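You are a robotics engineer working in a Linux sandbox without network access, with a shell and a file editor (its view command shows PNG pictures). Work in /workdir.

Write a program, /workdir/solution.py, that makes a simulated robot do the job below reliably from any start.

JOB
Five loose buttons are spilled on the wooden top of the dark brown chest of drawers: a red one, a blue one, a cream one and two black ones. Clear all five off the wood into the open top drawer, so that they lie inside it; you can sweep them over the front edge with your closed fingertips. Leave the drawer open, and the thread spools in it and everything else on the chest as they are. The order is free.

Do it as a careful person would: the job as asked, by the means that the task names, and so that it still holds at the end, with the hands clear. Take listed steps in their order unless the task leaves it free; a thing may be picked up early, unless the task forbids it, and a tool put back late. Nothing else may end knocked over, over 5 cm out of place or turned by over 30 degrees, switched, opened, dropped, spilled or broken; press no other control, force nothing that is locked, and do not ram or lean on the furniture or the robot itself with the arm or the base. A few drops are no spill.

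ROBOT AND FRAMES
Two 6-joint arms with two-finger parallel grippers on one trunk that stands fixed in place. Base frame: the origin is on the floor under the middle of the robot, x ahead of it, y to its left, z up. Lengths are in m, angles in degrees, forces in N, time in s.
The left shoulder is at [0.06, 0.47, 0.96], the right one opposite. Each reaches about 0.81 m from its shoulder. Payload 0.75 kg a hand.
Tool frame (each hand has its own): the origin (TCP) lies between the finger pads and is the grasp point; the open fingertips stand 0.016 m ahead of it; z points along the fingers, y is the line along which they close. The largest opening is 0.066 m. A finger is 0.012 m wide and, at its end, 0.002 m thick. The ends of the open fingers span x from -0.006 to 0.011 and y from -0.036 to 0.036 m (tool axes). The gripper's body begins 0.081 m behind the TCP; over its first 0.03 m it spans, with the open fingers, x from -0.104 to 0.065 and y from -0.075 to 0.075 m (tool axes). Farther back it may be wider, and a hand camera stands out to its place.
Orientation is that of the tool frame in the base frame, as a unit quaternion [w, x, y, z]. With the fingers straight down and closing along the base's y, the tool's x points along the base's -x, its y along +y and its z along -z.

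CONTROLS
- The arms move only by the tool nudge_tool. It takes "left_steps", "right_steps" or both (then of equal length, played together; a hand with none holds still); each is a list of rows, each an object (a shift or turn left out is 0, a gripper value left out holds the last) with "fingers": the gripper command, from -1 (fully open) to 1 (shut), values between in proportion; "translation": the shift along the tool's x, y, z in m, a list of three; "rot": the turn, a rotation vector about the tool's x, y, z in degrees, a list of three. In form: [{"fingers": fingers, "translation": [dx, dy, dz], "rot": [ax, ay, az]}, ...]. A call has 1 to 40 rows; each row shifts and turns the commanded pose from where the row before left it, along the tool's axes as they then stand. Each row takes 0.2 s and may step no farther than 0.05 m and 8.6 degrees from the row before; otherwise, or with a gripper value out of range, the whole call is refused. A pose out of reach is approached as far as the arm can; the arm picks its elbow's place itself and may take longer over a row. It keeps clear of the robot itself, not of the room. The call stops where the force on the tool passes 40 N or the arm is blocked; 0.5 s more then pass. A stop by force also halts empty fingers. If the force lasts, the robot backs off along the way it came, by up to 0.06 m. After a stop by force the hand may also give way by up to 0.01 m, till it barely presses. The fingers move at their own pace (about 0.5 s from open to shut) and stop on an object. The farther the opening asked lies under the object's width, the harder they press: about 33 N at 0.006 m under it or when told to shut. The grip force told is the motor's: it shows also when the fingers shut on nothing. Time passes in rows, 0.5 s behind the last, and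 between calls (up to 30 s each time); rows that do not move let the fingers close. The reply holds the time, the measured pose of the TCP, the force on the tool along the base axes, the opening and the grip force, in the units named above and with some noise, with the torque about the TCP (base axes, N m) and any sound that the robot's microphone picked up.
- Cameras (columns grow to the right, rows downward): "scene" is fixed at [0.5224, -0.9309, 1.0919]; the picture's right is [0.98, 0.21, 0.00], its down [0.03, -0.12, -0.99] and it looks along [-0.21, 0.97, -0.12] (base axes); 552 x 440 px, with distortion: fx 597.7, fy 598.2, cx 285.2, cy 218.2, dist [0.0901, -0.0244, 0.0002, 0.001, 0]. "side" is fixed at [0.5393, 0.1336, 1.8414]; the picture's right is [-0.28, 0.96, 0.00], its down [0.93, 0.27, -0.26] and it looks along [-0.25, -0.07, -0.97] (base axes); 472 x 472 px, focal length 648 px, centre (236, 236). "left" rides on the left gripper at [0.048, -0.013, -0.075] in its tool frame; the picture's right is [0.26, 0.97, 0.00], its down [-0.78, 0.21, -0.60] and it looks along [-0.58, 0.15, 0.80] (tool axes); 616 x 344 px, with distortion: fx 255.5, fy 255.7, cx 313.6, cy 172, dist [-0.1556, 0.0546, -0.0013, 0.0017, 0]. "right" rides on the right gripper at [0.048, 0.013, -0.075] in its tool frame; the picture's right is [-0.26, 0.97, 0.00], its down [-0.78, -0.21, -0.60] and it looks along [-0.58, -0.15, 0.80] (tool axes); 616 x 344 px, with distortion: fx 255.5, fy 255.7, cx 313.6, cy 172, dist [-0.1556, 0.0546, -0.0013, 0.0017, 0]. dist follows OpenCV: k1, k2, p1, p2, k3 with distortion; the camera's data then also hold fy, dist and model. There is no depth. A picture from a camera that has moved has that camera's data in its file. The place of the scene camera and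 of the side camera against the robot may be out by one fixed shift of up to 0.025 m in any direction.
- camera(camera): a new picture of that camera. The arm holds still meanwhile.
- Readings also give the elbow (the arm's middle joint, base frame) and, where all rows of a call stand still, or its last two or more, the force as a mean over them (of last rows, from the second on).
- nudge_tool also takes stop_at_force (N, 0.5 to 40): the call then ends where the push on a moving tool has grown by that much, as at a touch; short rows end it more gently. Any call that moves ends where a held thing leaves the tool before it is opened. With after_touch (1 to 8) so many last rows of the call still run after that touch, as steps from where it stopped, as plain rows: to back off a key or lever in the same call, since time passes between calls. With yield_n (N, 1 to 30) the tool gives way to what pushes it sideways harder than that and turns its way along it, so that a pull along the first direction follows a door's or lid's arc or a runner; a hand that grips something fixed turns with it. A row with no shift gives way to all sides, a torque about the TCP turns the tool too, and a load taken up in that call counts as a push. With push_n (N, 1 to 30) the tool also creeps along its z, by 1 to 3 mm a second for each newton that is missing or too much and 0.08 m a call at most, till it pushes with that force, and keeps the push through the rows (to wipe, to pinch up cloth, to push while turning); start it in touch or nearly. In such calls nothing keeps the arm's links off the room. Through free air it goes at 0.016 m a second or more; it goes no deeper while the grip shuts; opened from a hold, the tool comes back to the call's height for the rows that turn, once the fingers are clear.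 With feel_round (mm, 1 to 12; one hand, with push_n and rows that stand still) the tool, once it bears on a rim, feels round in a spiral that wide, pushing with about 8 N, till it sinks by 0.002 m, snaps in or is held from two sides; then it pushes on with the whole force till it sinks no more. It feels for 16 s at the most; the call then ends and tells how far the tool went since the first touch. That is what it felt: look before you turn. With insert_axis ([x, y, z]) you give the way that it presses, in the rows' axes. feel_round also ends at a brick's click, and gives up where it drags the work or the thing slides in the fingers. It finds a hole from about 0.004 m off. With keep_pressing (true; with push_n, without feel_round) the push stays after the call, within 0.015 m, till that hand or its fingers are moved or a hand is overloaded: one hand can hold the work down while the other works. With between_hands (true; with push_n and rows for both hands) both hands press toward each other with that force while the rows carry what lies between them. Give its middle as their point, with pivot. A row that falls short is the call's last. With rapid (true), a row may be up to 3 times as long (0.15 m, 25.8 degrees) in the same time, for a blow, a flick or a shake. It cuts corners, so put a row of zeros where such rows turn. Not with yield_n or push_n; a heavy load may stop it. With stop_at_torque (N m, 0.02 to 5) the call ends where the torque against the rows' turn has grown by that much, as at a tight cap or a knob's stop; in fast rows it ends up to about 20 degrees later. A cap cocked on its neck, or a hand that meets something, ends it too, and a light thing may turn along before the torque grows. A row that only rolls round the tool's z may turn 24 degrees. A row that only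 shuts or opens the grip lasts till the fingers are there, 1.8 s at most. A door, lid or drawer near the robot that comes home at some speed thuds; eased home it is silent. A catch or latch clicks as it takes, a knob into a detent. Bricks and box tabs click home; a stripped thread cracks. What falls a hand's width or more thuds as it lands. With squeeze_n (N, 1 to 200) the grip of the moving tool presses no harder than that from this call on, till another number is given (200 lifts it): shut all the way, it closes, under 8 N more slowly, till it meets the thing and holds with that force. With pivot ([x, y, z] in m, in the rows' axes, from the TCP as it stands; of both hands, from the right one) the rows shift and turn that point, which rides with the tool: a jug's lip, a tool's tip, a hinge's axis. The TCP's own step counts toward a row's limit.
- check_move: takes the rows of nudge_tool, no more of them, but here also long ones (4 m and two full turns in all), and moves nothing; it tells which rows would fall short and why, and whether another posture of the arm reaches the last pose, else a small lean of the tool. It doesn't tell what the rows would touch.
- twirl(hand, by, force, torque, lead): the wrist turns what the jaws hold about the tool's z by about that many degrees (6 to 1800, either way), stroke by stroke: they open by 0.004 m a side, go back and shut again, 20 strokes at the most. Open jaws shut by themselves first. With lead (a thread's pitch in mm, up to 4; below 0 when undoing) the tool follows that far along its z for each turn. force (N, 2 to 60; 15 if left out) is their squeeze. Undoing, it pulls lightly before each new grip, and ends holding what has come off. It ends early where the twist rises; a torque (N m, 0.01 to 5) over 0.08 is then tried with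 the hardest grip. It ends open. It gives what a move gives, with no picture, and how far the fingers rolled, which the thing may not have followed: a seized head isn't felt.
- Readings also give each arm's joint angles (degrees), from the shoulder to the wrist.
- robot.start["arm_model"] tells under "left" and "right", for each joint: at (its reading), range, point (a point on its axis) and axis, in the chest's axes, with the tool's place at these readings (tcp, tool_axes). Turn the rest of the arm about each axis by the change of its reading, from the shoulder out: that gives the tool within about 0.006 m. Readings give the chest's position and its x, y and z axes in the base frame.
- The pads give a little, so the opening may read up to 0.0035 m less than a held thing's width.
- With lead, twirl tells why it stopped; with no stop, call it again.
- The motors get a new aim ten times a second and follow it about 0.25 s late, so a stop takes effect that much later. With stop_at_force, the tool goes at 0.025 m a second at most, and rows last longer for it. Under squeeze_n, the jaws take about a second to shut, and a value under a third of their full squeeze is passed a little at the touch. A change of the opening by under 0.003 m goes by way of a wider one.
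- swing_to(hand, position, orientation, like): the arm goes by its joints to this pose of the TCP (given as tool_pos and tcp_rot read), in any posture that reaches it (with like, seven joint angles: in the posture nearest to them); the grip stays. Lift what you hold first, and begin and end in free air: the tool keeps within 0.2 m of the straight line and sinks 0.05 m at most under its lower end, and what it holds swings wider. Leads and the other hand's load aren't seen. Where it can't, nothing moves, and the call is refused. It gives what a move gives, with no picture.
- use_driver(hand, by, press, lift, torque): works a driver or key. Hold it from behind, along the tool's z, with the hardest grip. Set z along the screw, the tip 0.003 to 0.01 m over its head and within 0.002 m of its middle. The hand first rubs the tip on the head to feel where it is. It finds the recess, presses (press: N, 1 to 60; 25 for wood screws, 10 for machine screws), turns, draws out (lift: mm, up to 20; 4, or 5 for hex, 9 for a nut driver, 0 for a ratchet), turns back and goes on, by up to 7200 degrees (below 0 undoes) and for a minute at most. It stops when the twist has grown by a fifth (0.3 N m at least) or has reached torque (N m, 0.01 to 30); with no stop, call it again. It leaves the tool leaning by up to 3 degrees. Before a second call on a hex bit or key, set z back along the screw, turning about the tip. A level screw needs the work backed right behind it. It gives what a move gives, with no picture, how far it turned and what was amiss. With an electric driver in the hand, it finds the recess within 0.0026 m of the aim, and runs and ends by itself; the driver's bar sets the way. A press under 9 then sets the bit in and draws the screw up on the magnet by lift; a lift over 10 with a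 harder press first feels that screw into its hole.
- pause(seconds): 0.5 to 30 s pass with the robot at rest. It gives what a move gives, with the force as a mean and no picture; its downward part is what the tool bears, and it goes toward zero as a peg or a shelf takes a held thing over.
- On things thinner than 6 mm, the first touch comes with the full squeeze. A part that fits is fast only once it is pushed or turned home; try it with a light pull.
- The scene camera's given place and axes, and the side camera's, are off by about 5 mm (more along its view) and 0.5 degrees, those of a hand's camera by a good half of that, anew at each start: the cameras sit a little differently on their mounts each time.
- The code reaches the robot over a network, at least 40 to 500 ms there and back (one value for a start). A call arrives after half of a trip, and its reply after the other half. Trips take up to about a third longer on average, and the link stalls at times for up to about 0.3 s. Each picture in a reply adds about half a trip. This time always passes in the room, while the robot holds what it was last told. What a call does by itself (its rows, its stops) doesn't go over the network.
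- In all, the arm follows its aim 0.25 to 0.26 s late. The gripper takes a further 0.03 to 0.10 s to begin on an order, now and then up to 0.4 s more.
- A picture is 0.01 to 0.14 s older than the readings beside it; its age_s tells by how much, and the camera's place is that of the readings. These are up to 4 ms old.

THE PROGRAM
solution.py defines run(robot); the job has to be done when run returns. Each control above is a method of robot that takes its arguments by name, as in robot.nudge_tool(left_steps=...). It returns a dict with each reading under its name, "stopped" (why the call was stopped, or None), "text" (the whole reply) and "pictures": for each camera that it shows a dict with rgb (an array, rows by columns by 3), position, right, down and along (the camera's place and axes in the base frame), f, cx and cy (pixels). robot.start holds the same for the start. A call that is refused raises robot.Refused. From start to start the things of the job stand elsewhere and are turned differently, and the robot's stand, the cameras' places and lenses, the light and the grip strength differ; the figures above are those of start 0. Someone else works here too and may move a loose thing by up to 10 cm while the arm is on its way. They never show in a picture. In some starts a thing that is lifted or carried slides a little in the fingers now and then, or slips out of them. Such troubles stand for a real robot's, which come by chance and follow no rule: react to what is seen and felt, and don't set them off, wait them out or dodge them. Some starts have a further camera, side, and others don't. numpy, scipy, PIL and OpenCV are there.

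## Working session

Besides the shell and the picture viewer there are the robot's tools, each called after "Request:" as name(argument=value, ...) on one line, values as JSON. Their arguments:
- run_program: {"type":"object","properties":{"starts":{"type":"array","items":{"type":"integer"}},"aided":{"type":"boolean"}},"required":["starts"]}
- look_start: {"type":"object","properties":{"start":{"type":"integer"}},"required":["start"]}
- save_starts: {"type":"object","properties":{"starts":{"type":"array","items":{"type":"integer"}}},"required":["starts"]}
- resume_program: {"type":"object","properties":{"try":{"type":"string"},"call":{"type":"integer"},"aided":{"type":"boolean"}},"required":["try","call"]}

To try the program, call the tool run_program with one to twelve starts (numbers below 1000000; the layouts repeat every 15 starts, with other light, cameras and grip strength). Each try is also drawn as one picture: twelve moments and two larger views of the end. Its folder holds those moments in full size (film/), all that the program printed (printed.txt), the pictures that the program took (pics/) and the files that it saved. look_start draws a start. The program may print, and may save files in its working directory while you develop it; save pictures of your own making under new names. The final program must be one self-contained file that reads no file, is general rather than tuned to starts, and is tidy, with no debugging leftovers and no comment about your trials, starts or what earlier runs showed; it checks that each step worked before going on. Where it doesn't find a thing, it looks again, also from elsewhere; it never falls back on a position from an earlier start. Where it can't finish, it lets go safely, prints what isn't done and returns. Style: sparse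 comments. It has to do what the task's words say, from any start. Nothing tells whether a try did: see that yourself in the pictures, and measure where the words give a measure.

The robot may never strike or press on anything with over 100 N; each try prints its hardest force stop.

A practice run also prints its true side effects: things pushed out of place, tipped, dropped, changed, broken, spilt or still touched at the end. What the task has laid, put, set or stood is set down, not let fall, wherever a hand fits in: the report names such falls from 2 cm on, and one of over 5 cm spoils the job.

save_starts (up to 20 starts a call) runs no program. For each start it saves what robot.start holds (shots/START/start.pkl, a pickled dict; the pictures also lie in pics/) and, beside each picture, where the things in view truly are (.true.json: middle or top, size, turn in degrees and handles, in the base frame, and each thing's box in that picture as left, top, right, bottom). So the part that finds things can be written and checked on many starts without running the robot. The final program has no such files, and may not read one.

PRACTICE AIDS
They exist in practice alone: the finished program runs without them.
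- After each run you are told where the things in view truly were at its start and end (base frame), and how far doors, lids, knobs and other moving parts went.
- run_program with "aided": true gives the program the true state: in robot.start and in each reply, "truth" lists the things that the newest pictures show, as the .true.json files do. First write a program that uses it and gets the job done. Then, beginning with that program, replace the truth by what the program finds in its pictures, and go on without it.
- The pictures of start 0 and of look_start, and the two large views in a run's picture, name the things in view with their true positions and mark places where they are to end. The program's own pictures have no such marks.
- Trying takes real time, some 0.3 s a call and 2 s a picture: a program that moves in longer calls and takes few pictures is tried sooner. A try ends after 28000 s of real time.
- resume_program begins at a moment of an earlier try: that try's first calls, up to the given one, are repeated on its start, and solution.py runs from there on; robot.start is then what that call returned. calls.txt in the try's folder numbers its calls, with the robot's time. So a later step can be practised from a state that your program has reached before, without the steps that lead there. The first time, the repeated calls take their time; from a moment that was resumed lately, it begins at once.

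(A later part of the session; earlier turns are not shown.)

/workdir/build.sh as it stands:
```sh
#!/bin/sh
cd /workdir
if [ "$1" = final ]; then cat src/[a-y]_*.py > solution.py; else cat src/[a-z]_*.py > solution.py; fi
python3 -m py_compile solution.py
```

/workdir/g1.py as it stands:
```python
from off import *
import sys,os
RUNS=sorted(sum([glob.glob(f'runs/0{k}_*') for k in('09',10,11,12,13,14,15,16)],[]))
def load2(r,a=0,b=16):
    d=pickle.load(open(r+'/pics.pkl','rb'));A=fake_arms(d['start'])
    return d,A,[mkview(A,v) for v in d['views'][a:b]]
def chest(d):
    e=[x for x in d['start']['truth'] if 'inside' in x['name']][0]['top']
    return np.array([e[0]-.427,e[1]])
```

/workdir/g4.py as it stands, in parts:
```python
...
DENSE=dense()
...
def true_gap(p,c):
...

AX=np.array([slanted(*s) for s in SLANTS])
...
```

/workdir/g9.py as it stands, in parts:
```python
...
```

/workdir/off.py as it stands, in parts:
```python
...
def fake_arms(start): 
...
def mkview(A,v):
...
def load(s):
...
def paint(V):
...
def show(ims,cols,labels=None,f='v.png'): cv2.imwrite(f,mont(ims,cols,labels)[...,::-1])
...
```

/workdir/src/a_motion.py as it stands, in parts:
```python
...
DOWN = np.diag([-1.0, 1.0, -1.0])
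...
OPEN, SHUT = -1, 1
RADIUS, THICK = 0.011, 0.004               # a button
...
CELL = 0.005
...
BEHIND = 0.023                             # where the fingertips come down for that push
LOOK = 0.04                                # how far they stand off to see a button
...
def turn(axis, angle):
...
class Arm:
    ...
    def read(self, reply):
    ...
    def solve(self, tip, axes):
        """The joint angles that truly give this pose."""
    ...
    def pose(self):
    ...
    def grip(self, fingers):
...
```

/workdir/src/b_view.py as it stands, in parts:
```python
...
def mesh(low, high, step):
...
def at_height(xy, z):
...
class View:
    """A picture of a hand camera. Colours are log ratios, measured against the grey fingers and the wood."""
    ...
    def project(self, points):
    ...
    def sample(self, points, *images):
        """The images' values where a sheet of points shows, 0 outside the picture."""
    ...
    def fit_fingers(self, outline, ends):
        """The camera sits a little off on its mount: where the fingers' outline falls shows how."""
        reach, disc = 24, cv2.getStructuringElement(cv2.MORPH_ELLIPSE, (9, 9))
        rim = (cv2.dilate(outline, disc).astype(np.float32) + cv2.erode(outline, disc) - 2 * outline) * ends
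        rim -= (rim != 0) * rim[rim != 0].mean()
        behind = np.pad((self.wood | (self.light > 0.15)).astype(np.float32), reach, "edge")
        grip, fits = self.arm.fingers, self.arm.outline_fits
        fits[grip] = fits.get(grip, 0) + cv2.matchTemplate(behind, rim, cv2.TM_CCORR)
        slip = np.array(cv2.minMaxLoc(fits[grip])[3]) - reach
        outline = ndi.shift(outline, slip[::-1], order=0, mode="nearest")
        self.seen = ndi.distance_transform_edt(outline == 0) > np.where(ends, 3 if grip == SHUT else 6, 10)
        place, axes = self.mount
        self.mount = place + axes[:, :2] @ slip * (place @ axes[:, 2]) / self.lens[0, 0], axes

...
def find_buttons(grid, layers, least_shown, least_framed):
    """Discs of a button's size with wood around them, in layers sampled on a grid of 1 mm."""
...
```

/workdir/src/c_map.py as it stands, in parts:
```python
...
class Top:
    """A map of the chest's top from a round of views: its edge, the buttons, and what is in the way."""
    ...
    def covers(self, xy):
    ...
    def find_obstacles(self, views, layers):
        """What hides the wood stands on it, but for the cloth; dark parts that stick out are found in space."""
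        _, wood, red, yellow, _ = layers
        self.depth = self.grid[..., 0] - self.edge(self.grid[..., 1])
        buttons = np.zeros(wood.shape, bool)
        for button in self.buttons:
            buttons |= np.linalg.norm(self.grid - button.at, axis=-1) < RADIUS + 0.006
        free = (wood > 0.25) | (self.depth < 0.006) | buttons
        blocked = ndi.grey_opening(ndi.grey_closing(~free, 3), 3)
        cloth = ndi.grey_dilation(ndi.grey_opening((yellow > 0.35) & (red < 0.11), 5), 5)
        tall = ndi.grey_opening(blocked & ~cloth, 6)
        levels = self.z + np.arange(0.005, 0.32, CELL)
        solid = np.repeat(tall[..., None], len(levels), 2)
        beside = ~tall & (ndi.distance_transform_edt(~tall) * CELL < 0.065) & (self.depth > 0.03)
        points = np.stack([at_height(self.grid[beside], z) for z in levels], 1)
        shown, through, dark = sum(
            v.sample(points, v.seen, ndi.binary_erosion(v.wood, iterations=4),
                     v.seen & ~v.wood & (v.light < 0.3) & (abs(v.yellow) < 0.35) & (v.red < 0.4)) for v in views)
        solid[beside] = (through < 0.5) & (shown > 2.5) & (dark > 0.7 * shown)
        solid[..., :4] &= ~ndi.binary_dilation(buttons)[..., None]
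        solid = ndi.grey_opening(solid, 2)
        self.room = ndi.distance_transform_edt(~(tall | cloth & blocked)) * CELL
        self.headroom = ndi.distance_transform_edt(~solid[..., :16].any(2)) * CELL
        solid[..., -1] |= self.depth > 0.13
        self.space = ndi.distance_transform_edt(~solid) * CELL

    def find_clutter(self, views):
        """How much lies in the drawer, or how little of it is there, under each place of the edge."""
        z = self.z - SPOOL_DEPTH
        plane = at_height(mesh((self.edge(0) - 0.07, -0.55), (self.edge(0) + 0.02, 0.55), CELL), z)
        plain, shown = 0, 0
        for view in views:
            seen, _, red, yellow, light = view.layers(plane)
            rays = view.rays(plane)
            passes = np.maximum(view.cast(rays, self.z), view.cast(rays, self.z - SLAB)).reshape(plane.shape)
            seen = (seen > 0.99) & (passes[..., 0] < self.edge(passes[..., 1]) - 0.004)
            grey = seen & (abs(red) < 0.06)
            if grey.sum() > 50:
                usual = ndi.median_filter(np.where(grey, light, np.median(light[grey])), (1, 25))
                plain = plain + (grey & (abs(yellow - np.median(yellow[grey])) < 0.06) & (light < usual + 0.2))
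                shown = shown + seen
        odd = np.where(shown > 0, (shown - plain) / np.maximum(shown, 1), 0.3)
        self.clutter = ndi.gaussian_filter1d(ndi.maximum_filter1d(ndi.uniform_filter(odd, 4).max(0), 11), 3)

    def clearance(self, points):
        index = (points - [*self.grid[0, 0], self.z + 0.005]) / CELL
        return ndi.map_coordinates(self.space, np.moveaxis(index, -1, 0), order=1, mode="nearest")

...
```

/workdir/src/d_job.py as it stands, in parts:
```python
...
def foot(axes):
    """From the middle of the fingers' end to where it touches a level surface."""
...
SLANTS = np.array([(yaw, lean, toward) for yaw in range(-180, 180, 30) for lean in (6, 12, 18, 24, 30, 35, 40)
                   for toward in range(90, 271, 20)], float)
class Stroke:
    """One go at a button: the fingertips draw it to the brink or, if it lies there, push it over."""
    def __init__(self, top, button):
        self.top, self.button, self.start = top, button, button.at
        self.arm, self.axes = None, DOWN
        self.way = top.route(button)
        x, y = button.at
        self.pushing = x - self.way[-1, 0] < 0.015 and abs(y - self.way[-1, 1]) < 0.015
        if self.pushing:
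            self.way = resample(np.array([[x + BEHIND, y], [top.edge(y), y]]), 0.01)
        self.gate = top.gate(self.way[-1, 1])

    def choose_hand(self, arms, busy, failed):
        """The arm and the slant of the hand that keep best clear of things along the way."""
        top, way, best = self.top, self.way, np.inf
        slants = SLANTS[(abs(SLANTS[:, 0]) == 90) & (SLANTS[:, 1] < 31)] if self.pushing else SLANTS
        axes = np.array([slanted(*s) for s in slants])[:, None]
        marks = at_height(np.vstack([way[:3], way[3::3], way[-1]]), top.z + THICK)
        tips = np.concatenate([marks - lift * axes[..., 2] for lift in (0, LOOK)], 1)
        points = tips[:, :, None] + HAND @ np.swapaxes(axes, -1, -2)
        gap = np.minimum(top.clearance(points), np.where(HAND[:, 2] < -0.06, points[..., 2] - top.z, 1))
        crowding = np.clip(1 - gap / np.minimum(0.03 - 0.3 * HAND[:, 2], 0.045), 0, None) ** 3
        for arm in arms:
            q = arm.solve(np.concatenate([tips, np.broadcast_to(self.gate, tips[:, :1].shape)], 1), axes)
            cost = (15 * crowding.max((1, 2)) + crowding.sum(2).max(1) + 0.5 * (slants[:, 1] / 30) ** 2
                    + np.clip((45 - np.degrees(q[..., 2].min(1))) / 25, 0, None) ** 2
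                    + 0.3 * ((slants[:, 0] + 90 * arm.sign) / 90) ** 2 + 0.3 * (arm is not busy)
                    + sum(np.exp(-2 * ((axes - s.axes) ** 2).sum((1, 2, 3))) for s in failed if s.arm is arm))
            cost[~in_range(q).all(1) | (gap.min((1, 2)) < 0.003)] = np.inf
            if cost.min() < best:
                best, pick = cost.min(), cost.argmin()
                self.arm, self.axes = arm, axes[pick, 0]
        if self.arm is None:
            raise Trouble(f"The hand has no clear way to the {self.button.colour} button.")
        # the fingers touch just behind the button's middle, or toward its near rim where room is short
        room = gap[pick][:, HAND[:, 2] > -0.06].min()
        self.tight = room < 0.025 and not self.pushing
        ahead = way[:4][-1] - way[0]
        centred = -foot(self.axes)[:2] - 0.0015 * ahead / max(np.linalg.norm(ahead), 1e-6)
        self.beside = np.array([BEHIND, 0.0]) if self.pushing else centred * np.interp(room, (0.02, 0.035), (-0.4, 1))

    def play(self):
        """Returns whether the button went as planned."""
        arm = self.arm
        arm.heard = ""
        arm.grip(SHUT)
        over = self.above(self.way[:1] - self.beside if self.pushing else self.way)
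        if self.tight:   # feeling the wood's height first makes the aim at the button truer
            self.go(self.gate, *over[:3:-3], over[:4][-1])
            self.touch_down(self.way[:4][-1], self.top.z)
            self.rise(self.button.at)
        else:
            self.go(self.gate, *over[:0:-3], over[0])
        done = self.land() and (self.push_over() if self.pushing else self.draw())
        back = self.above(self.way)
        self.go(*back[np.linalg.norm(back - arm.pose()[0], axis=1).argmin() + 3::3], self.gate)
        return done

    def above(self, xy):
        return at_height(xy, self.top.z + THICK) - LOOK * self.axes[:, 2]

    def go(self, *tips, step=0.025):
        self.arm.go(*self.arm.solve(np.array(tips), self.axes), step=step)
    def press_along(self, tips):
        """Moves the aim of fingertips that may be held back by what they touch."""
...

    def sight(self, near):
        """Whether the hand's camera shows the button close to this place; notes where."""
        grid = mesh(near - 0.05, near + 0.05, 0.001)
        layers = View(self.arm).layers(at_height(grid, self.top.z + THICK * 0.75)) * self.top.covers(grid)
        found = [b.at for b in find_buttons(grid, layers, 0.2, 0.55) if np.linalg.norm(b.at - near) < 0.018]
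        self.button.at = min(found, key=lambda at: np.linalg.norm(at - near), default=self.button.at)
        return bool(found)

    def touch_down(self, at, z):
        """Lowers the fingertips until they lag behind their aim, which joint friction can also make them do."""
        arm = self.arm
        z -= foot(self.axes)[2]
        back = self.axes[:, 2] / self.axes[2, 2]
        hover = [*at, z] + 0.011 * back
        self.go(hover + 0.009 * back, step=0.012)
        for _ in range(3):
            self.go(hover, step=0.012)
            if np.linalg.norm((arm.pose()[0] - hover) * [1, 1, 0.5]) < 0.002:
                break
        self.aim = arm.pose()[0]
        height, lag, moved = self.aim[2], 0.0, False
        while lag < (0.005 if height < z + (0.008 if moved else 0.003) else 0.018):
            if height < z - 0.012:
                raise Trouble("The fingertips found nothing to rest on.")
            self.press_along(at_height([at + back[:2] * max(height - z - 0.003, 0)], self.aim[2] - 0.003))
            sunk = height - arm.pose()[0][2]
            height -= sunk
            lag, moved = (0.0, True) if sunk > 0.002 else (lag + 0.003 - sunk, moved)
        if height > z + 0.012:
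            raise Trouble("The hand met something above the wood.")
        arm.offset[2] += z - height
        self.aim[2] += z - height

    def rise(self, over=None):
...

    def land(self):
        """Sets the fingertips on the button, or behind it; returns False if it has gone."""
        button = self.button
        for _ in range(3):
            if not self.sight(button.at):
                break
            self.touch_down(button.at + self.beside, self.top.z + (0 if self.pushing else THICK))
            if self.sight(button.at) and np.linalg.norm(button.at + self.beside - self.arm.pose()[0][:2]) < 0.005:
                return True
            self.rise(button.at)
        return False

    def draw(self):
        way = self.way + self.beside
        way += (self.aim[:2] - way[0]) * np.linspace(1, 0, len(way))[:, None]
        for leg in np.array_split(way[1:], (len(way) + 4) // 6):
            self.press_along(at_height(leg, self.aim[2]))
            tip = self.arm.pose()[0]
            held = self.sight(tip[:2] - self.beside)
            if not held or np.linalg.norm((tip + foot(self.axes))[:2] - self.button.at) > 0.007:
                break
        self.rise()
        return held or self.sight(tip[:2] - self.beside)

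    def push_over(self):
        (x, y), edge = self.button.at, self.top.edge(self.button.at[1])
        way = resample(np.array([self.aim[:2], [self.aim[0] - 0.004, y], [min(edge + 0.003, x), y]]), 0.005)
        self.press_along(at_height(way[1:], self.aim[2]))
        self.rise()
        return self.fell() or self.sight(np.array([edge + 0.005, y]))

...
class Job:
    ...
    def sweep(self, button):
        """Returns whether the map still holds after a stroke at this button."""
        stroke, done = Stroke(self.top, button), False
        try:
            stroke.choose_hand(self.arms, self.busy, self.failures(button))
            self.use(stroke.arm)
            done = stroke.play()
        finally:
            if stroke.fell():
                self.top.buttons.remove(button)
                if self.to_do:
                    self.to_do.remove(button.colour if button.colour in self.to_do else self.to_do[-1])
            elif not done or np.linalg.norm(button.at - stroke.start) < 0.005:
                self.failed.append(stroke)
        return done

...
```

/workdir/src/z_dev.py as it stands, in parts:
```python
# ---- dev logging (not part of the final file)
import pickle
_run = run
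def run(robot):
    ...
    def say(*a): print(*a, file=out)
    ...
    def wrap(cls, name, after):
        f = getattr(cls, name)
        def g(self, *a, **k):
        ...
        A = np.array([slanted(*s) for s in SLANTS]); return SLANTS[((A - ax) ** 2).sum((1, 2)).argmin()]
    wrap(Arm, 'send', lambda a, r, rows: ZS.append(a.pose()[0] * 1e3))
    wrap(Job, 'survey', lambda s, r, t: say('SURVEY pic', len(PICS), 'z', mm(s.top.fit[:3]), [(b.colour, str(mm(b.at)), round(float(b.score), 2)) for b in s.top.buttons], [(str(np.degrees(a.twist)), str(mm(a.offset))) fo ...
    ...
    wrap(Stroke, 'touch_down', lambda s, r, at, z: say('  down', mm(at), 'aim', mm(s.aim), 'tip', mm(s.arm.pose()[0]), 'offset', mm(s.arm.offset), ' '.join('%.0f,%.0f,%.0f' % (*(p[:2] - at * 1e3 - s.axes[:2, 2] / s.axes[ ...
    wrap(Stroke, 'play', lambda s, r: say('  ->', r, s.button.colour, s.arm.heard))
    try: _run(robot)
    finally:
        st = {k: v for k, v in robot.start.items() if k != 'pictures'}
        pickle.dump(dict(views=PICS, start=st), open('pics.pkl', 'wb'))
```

View /workdir/v.png

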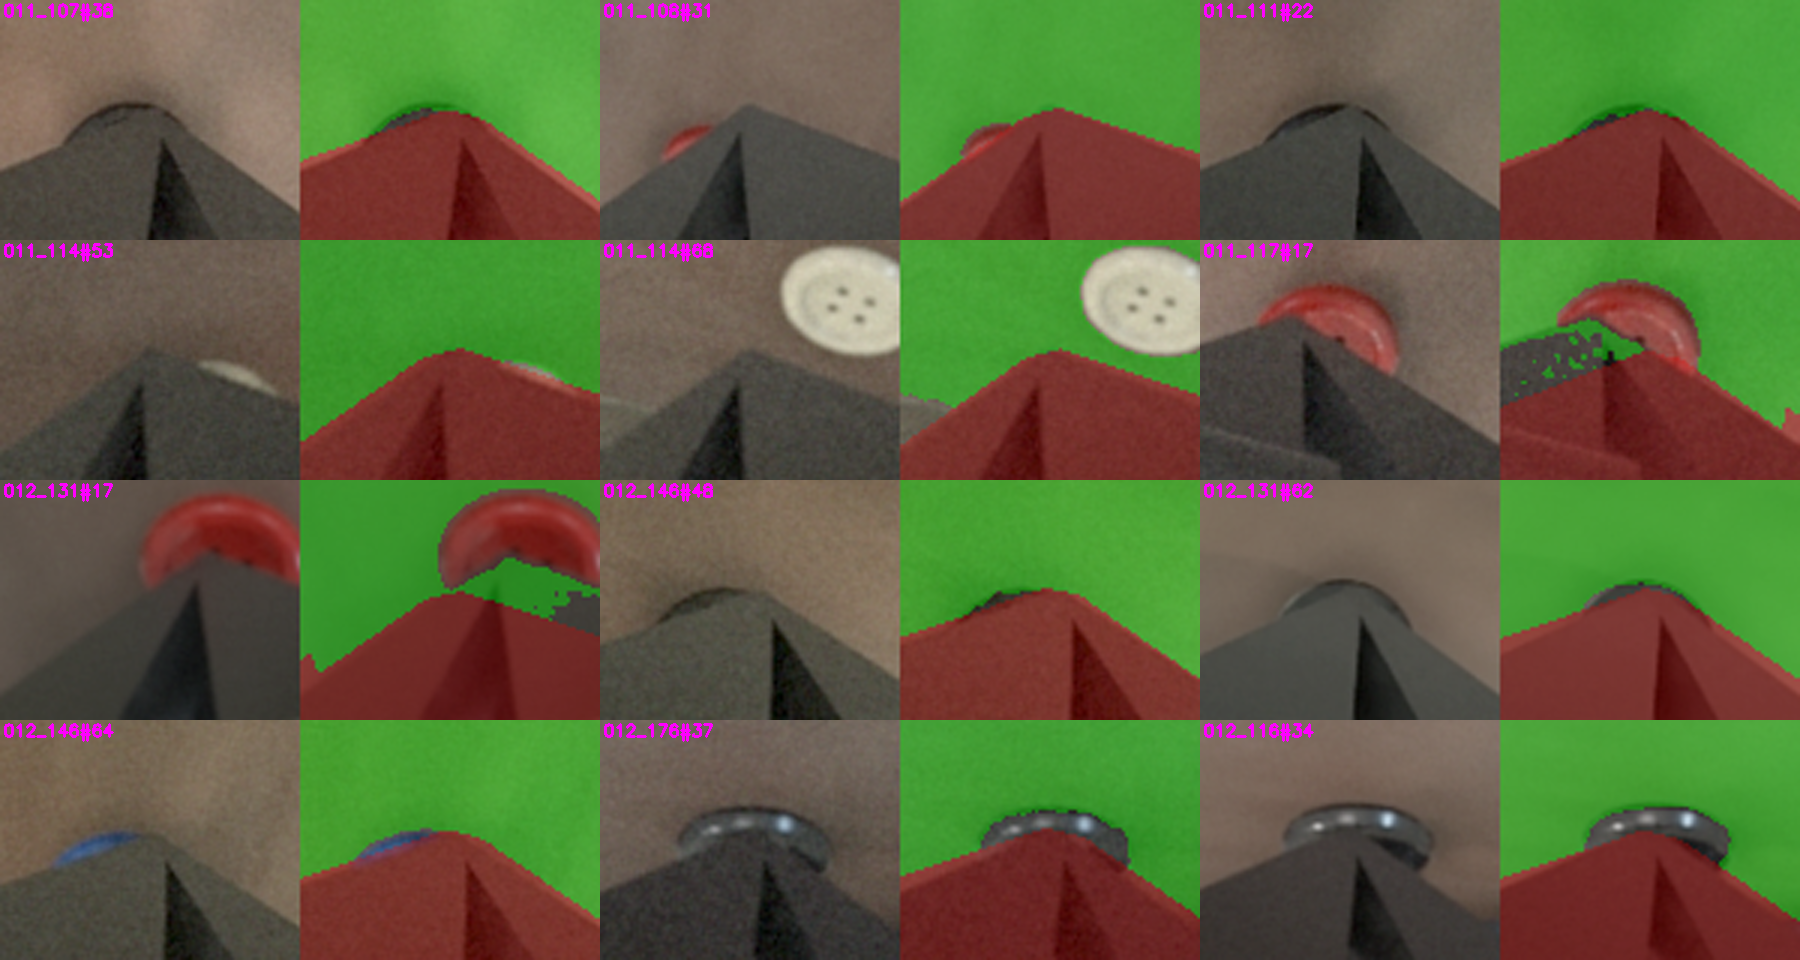

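```bash
cd /workdir; cat > h1.py <<'EOF'
from g1 import *
import multiprocessing as mp
def one(r):
    d=pickle.load(open(r+'/pics.pkl','rb'));A=fake_arms(d['start']);first={}
    for i,v in enumerate(d['views'][:60]):
        if v['width']<.03 or i<16:
            mkview(A,v);a=A[v['side']]
            if v['width']<.03 and v['side'] not in first: first[v['side']]=np.array(cv2.minMaxLoc(a.outline_fits[SHUT])[3])-24
    o=[]
    for s,a in A.items():
        f={g:np.array(cv2.minMaxLoc(x)[3])-24 for g,x in a.outline_fits.items()}
        if SHUT in f: o.append((s[0],*f[OPEN],*(f[SHUT]-f[OPEN]),*(first[s]-f[OPEN])))
    return o
if __name__=='__main__':
    with mp.Pool(2) as p: R=sum(p.map(one,RUNS),[])
    for s in 'lr':
        X=np.array([x[1:] for x in R if x[0]==s]);print(s);print(X.T)
EOF
OMP_NUM_THREADS=1 python3 h1.py
```

```text
l
[[-15   7   6  -1  -5   0   2  -3  -2  -4  -5  -8   1   0  -3   3   2  -3   2   5   2   0]
 [ -1  -1  -6   5   1  -6  -5  -7  -3   7   4   1   3   2   9  -8   6   9  11  -4  -6   8]
 [ -2  -4   5   5   3  -3   3  -4   1   0   0  -3   0   3   5   0   7   5   0   2   0   1]
 [ -1   1   3   8   4   2   4  -1  -1   3   4   2   2   7   2   0   5   3   0   2   5   2]
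 [ -1  -4   5   7   4  -3   2  -4   2   0   0  -3   0   2   6  21   7   5   1   1  -1   2]
 [  0   1   3   8   3   2   4   0   0   2   5   1   2   6   3  14   4   2   0   4   4   1]]
r
[[  0   9  -6  -7   0   2  -6   6   3  -2   2   4   4   6   3   6   3   1   0  -6   1  -4]
 [  7   6   0   3  11  -2   7  -3   9   1   3   9  12   0   9  14   9   2   6  -1   7  20]
 [ -5  -9  -1  -2  -3  -3   0   0  -7  -2  -3  -2  -3 -10  -6  -5  -6  -3  -5  -3  -4  -9]
 [  3   7   3   1   6   3  -1   2   2   4   3   6   5   6   5  -2   5   3   2   2   7  -3]
 [ -3  -9  -1 -17  -3  -3   0  -1  -7   0  -3   0  -2 -11  -5  -4  -4  -1  -6  -4  -2  -8]
 [  3   7   2  10   5   3   0   3   2   5   4   6   5   5   4  -2   4   2   3   2   6  -3]]
```

```bash
cd /workdir; python3 g9.py 011_117#16 012_131#16 011_117#18 012_131#18 >/dev/null; cat > h2.py <<'EOF'
from g1 import *
ims=[]
for r,i in (('011_start117',16),('012_start131',16),('011_start107',37)):
    d=pickle.load(open(f'runs/{r}/pics.pkl','rb'));A=fake_arms(d['start'])
    for v in d['views'][:16]: mkview(A,v)
    v=d['views'][i];a=A[v['side']];V=mkview(A,v)
    for g in (OPEN,SHUT):
        f=a.outline_fits[g];ims.append(cv2.resize(np.dstack([((f-f.min())/np.ptp(f)*255).astype(np.uint8)]*3),(344,344),interpolation=0))
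    ims.append(paint(V)[:,140:484]);ims.append((255*(V.rgb/255)**.7).astype(np.uint8)[:,140:484])
show(ims,4)
EOF
python3 h2.py
```

```text
(no output)
```

View /workdir/v.png

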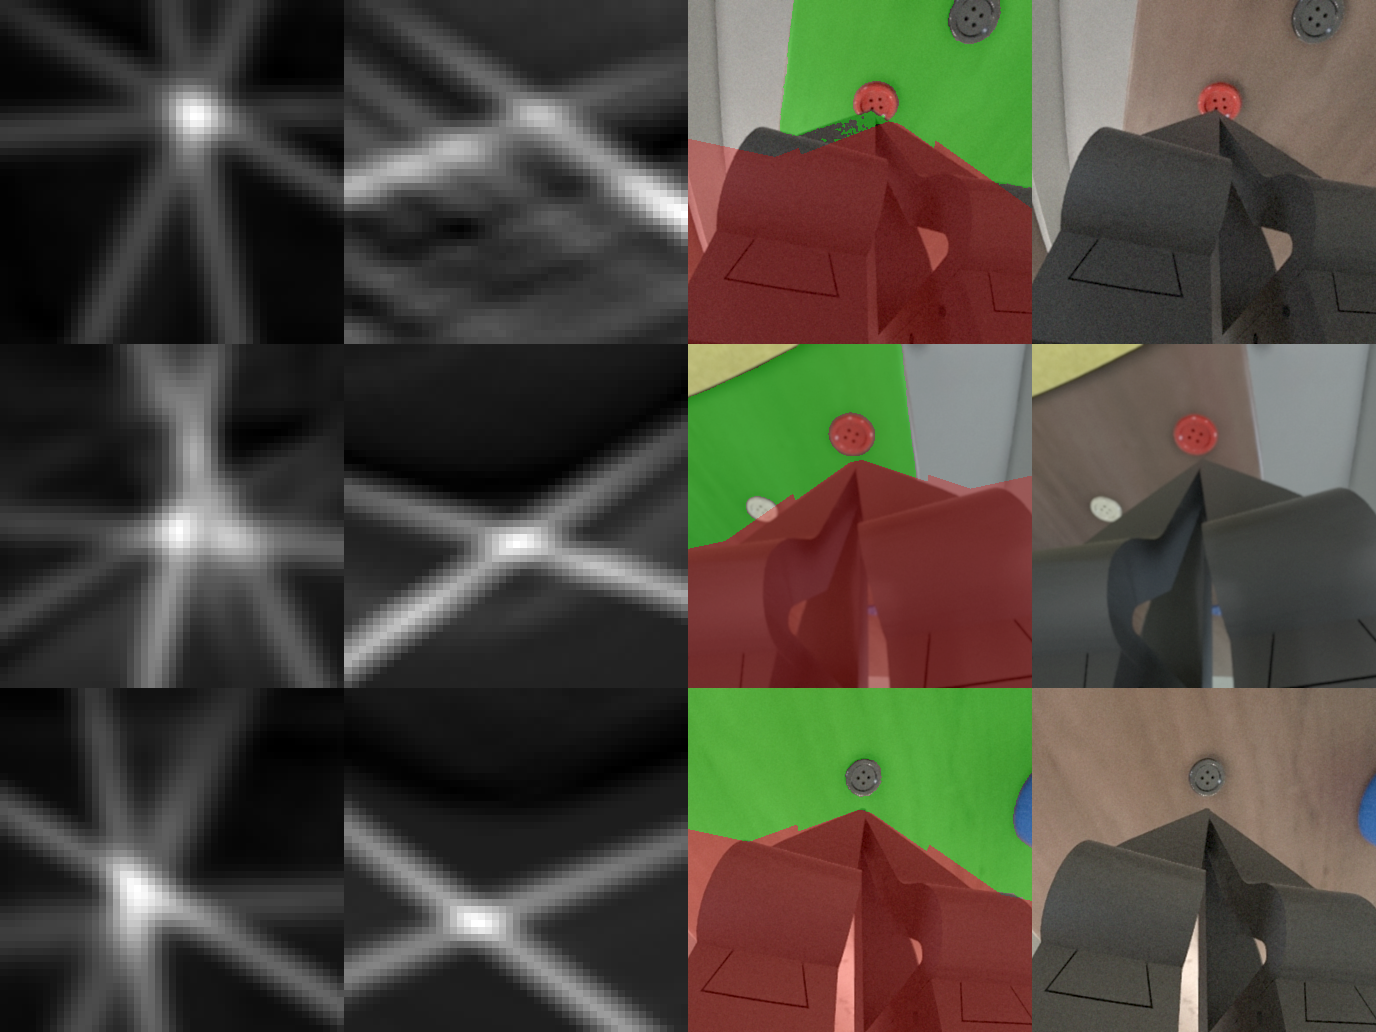

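```bash
cd /workdir; python3 - <<'EOF'
def sub(f,a,b):
    s=open(f).read();assert s.count(a)==1,(f,a,s.count(a));open(f,'w').write(s.replace(a,b))
def between(f,a,b,new):
    s=open(f).read();i=s.index(a);j=s.index(b,i);open(f,'w').write(s[:i]+new+s[j:])
v='src/b_view.py'
sub(v,'''        behind = np.pad((self.wood | (self.light > 0.15)).astype(np.float32), reach, "edge")
''','''        behind = np.pad((self.wood | (self.light > 0.15) | (self.red > 0.5)).astype(np.float32), reach, "edge")
''')
sub(v,'''        slip = np.array(cv2.minMaxLoc(fits[grip])[3]) - reach
''','''        slips = mesh((-reach, -reach), (reach + 1, reach + 1), 1)[..., ::-1].reshape(-1, 2)
        slip = slips[fits[OPEN].argmax()]
        slip = slips[np.argmax(fits[grip].ravel() * np.exp(-((slips - slip) ** 2).sum(1) / 500))]
''')
c='src/c_map.py'
between(c,'''        self.room = ndi.distance''','''    def find_clutter''','''        self.room = ndi.distance_transform_edt(~(tall | cloth & blocked)) * CELL
        self.solid, self.tall, self.inspected = solid, tall, []
        self.measure_space()

    def inspect(self, view, at):
        """Thin parts come out too small from afar: near a button they are widened, then cut to a close view."""
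        near = (np.linalg.norm(self.grid - at, axis=-1) < 0.07) & ~self.tall
        points = np.stack([at_height(self.grid[near], z) for z in self.levels], 1)
        clear = view.wood.astype(np.uint8)
        rim = at + (RADIUS + 0.003) * turn(2, np.linspace(0, 2 * np.pi, 16))[:, :2, 0]
        cv2.fillConvexPoly(clear, view.project(at_height(rim, self.z + THICK / 2)).astype(np.int32), 1)
        hidden, through = view.sample(points, view.seen & (clear == 0), ndi.binary_erosion(clear, iterations=5)) > 0.5
        wide = ndi.binary_dilation(self.solid & ~self.tall[..., None], np.ones((5, 5, 1)))[near]
        self.solid[near] = (self.solid[near] | wide & ndi.binary_dilation(hidden, [[True]])) & ~through
        self.inspected.append(at)
        self.measure_space()

    def measure_space(self):
        solid = self.solid.copy()
        self.headroom = ndi.distance_transform_edt(~solid[..., :16].any(2)) * CELL
        solid[..., -1] |= self.depth > 0.13
        self.space = ndi.distance_transform_edt(~solid) * CELL

''')
sub(c,'''        hidden, through = view.sample(points, view.seen & (clear == 0), ndi.binary_erosion(clear, iterations=5)) > 0.5
        wide = ndi.binary_dilation(self.solid & ~self.tall[..., None], np.ones((5, 5, 1)))[near]
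        self.solid[near] = (self.solid[near] | wide & ndi.binary_dilation(hidden, [[True]])) & ~through
''','''        shown, through = view.sample(points, view.seen, ndi.binary_erosion(clear | ~view.seen, iterations=5)) > 0.5
        wide = ndi.binary_dilation(self.solid & ~self.tall[..., None], np.ones((5, 5, 1)))[near]
        self.solid[near] = np.where(shown, wide & ~through, self.solid[near])
''')
sub(c,'''        levels = self.z + np.arange(0.005, 0.32, CELL)
        solid = np.repeat(tall[..., None], len(levels), 2)
''','''        self.levels = self.z + np.arange(0.005, 0.32, CELL)
        solid = np.repeat(tall[..., None], len(self.levels), 2)
''')
sub(c,"for z in levels], 1)","for z in self.levels], 1)")
sub(c,"[*self.grid[0, 0], self.z + 0.005]","[*self.grid[0, 0], self.levels[0]]")
d='src/d_job.py'
sub(d,'''        for arm in arms:
            q = arm.solve(''','''        glancing = np.degrees(np.arccos(axes[:, 0, 2] @ (0.31, 0.0, -0.95)))   # of the camera's ray to the button
        for arm in arms:
            q = arm.solve(''')
sub(d,'''                    + np.clip((45 - np.degrees(q[..., 2].min(1))) / 25, 0, None) ** 2
''','''                    + np.clip((45 - np.degrees(q[..., 2].min(1))) / 25, 0, None) ** 2
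                    + np.clip((glancing - 33) / 8, 0, None) ** 2
''')
sub(d,'''        # the fingers touch just behind the button's middle, or toward its near rim where room is short
''','''        # the fingers touch the button's middle, or short of it where there is little room
''')
sub(d,'''        ahead = way[:4][-1] - way[0]
        centred = -foot(self.axes)[:2] - 0.0015 * ahead / max(np.linalg.norm(ahead), 1e-6)
        self.beside = np.array([BEHIND, 0.0]) if self.pushing else centred * np.interp(room, (0.02, 0.035), (-0.4, 1))
''','''        centred = -foot(self.axes)[:2] * np.interp(room, (0.012, 0.025), (0, 1))
        self.beside = np.array([BEHIND, 0.0]) if self.pushing else centred
''')
between(d,'    def play(self):','    def above(','''    def play(self):
        """Returns whether the button was where the map has it, and went as planned."""
        arm = self.arm
        arm.heard = ""
        arm.grip(SHUT)
        over = self.above(self.way[:1] - self.beside if self.pushing else self.way[::3])
        self.travel([self.gate, *over[::-1]])
        if self.tight and all(np.linalg.norm(self.start - at) > 0.02 for at in self.top.inspected):
            done = self.inspect()
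        else:
            done = self.land() and (self.push_over() if self.pushing else self.draw())
        self.travel([*over[np.linalg.norm(over - arm.pose()[0], axis=1).argmin() + 1:], self.gate])
        return done

    def travel(self, tips):
        """In short legs, since the arm sags the more the farther it reaches."""
        self.go(tips[0])
        for first in range(1, len(tips), 2):
            self.go(*tips[first:first + 2])

''')
between(d,'    def sight(self','    def touch_down(','''    def sight(self, near):
        """Whether the hand's camera shows the button close to this place; notes where."""
        grid = mesh(near - 0.05, near + 0.05, 0.001)
        self.view = View(self.arm)
        layers = self.view.layers(at_height(grid, self.top.z + THICK / 2)) * self.top.covers(grid)
        found = [b.at for b in find_buttons(grid, layers, 0.2, 0.55) if np.linalg.norm(b.at - near) < 0.018]
        self.button.at = min(found, key=lambda at: np.linalg.norm(at - near), default=self.button.at)
        return bool(found)

    def inspect(self):
        if not self.sight(self.start):
            return False
        self.view.position[:2] += self.start - self.button.at
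        self.top.inspect(self.view, self.start)
        self.button.at, self.inspecting = self.start, True
        return True

''')
sub(d,"self.arm, self.axes = None, DOWN","self.arm, self.axes, self.inspecting = None, DOWN, False")
between(d,'    def land(self','    def push_over(','''    def land(self):
        """Sets the fingertips on the button, which they may then hide, or behind it."""
        button = self.button
        for _ in range(3):
            if not self.sight(button.at):
                break
            self.touch_down(button.at + self.beside, self.top.z + (0 if self.pushing else THICK))
            self.sight(button.at)
            if np.linalg.norm(button.at + self.beside - self.arm.pose()[0][:2]) < 0.005:
                return True
            self.rise(button.at)
        return False

    def draw(self):
        way = self.way + self.beside
        way += (self.aim[:2] - way[0]) * np.linspace(1, 0, len(way))[:, None]
        for leg in np.array_split(way[1:], (len(way) + 2) // 4):
            height = self.arm.pose()[0][2]
            self.press_along(at_height(leg, self.aim[2]))
            tip = self.arm.pose()[0]
            if tip[2] < height - THICK / 2:   # slipped off the button
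                break
        self.rise()
        return self.sight(tip[:2] - self.beside)

''')
sub(d,"elif not done or np.linalg.norm(button.at - stroke.start) < 0.005:","elif not done or np.linalg.norm(button.at - stroke.start) < 0.005 and not stroke.inspecting:")
z='src/z_dev.py'
sub(z,"lambda a, r, rows: ZS.append(a.pose()[0] * 1e3))","lambda a, r, rows: (ZS.append(a.pose()[0] * 1e3), MOVES.append((a.side, a.aim.copy(), a.drive.copy(), a.q.copy(), a.bias.copy(), sys._getframe(3).f_code.co_name))))")
sub(z,"import pickle","import pickle, sys\nMOVES = []")
sub(z,"dict(views=PICS,","dict(moves=MOVES, views=PICS,")
sub(z,"    wrap(Stroke, 'play',","    wrap(Stroke, 'inspect', lambda s, r: say('  INSPECT', r))\n    wrap(Stroke, 'play',")
EOF
./build.sh
cat > h3.py <<'EOF'
from g4 import *
import re
def one(a):
    r,i=a
    d,A,V=load2(r);T=Top(list(A.values()),V);c=chest(d)
    b=min(T.buttons,key=lambda b:np.linalg.norm(b.at-c-[.503,.223]));true=np.array([.503,.223])
    for v in d['views'][16:i]:
        if v['width']<.03: mkview(A,v)
    def plan():
        s=Stroke(T,b);s.choose_hand(list(A.values()),None,[]);ax=s.axes
        m=at_height(s.way+s.beside+true+c-b.at,.864);tips=np.vstack([m-l*ax[:,2] for l in (0,.02,LOOK)])
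        g=true_gap(tips[:,None]+DENSE@ax.T,c)
        return s,str({k:round(x*1e3) for k,x in g.items() if x<.04})+str(SLANTS[((AX-ax)**2).sum((1,2)).argmin()])+str(s.beside*1e3)
    s,t0=plan();v=d['views'][i];arm=A[v['side']];arm.twist,arm.offset=v['twist'],v['offset'];mkview(A,v);s.arm=arm
    ok=s.inspect();s,t1=plan();print(r,ok,t0,'->',t1)
    ims=[]
    for k in range(4,12,2):
        S=T.space[...,k]==0;im=np.zeros(S.shape+(3,),np.uint8);im[S]=(200,200,200)
        z=12;im=cv2.resize(im,None,fx=z,fy=z,interpolation=0)
        def px(p): q=((np.array(p[:2])+b.at-true-T.grid[0,0])/CELL+.5)*z;return int(q[1]),int(q[0])
        cv2.polylines(im,[np.array([px(p) for p in [(.503,.217),(.515,.197),(.537,.21),(.524,.23)]])],True,(255,0,0),1)
        cv2.circle(im,px((.62,.268)),int(.0895/CELL*z),(0,255,0),1);cv2.circle(im,px((.503,.223)),int(.011/CELL*z),(0,0,255),1)
        p=px((.47,.17));ims.append(im[p[1]:p[1]+216,p[0]:p[0]+360])
    return ims
show(one(('runs/011_start116',33))+one(('runs/010_start11',63)),4,[25,35,45,55]*2)
EOF
python3 h3.py
```

```text
runs/011_start116 True {'sw': 6, 'ket': 33}[-150.   35.  210.][0. 0.] -> {'sw': 8, 'ket': 33}[-180.   35.  190.][0. 0.]
runs/010_start11 True {'sw': 6, 'ket': 33}[-150.   35.  210.][0. 0.] -> {'sw': 6, 'ket': 33}[-180.   35.  210.][0. 0.]
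```

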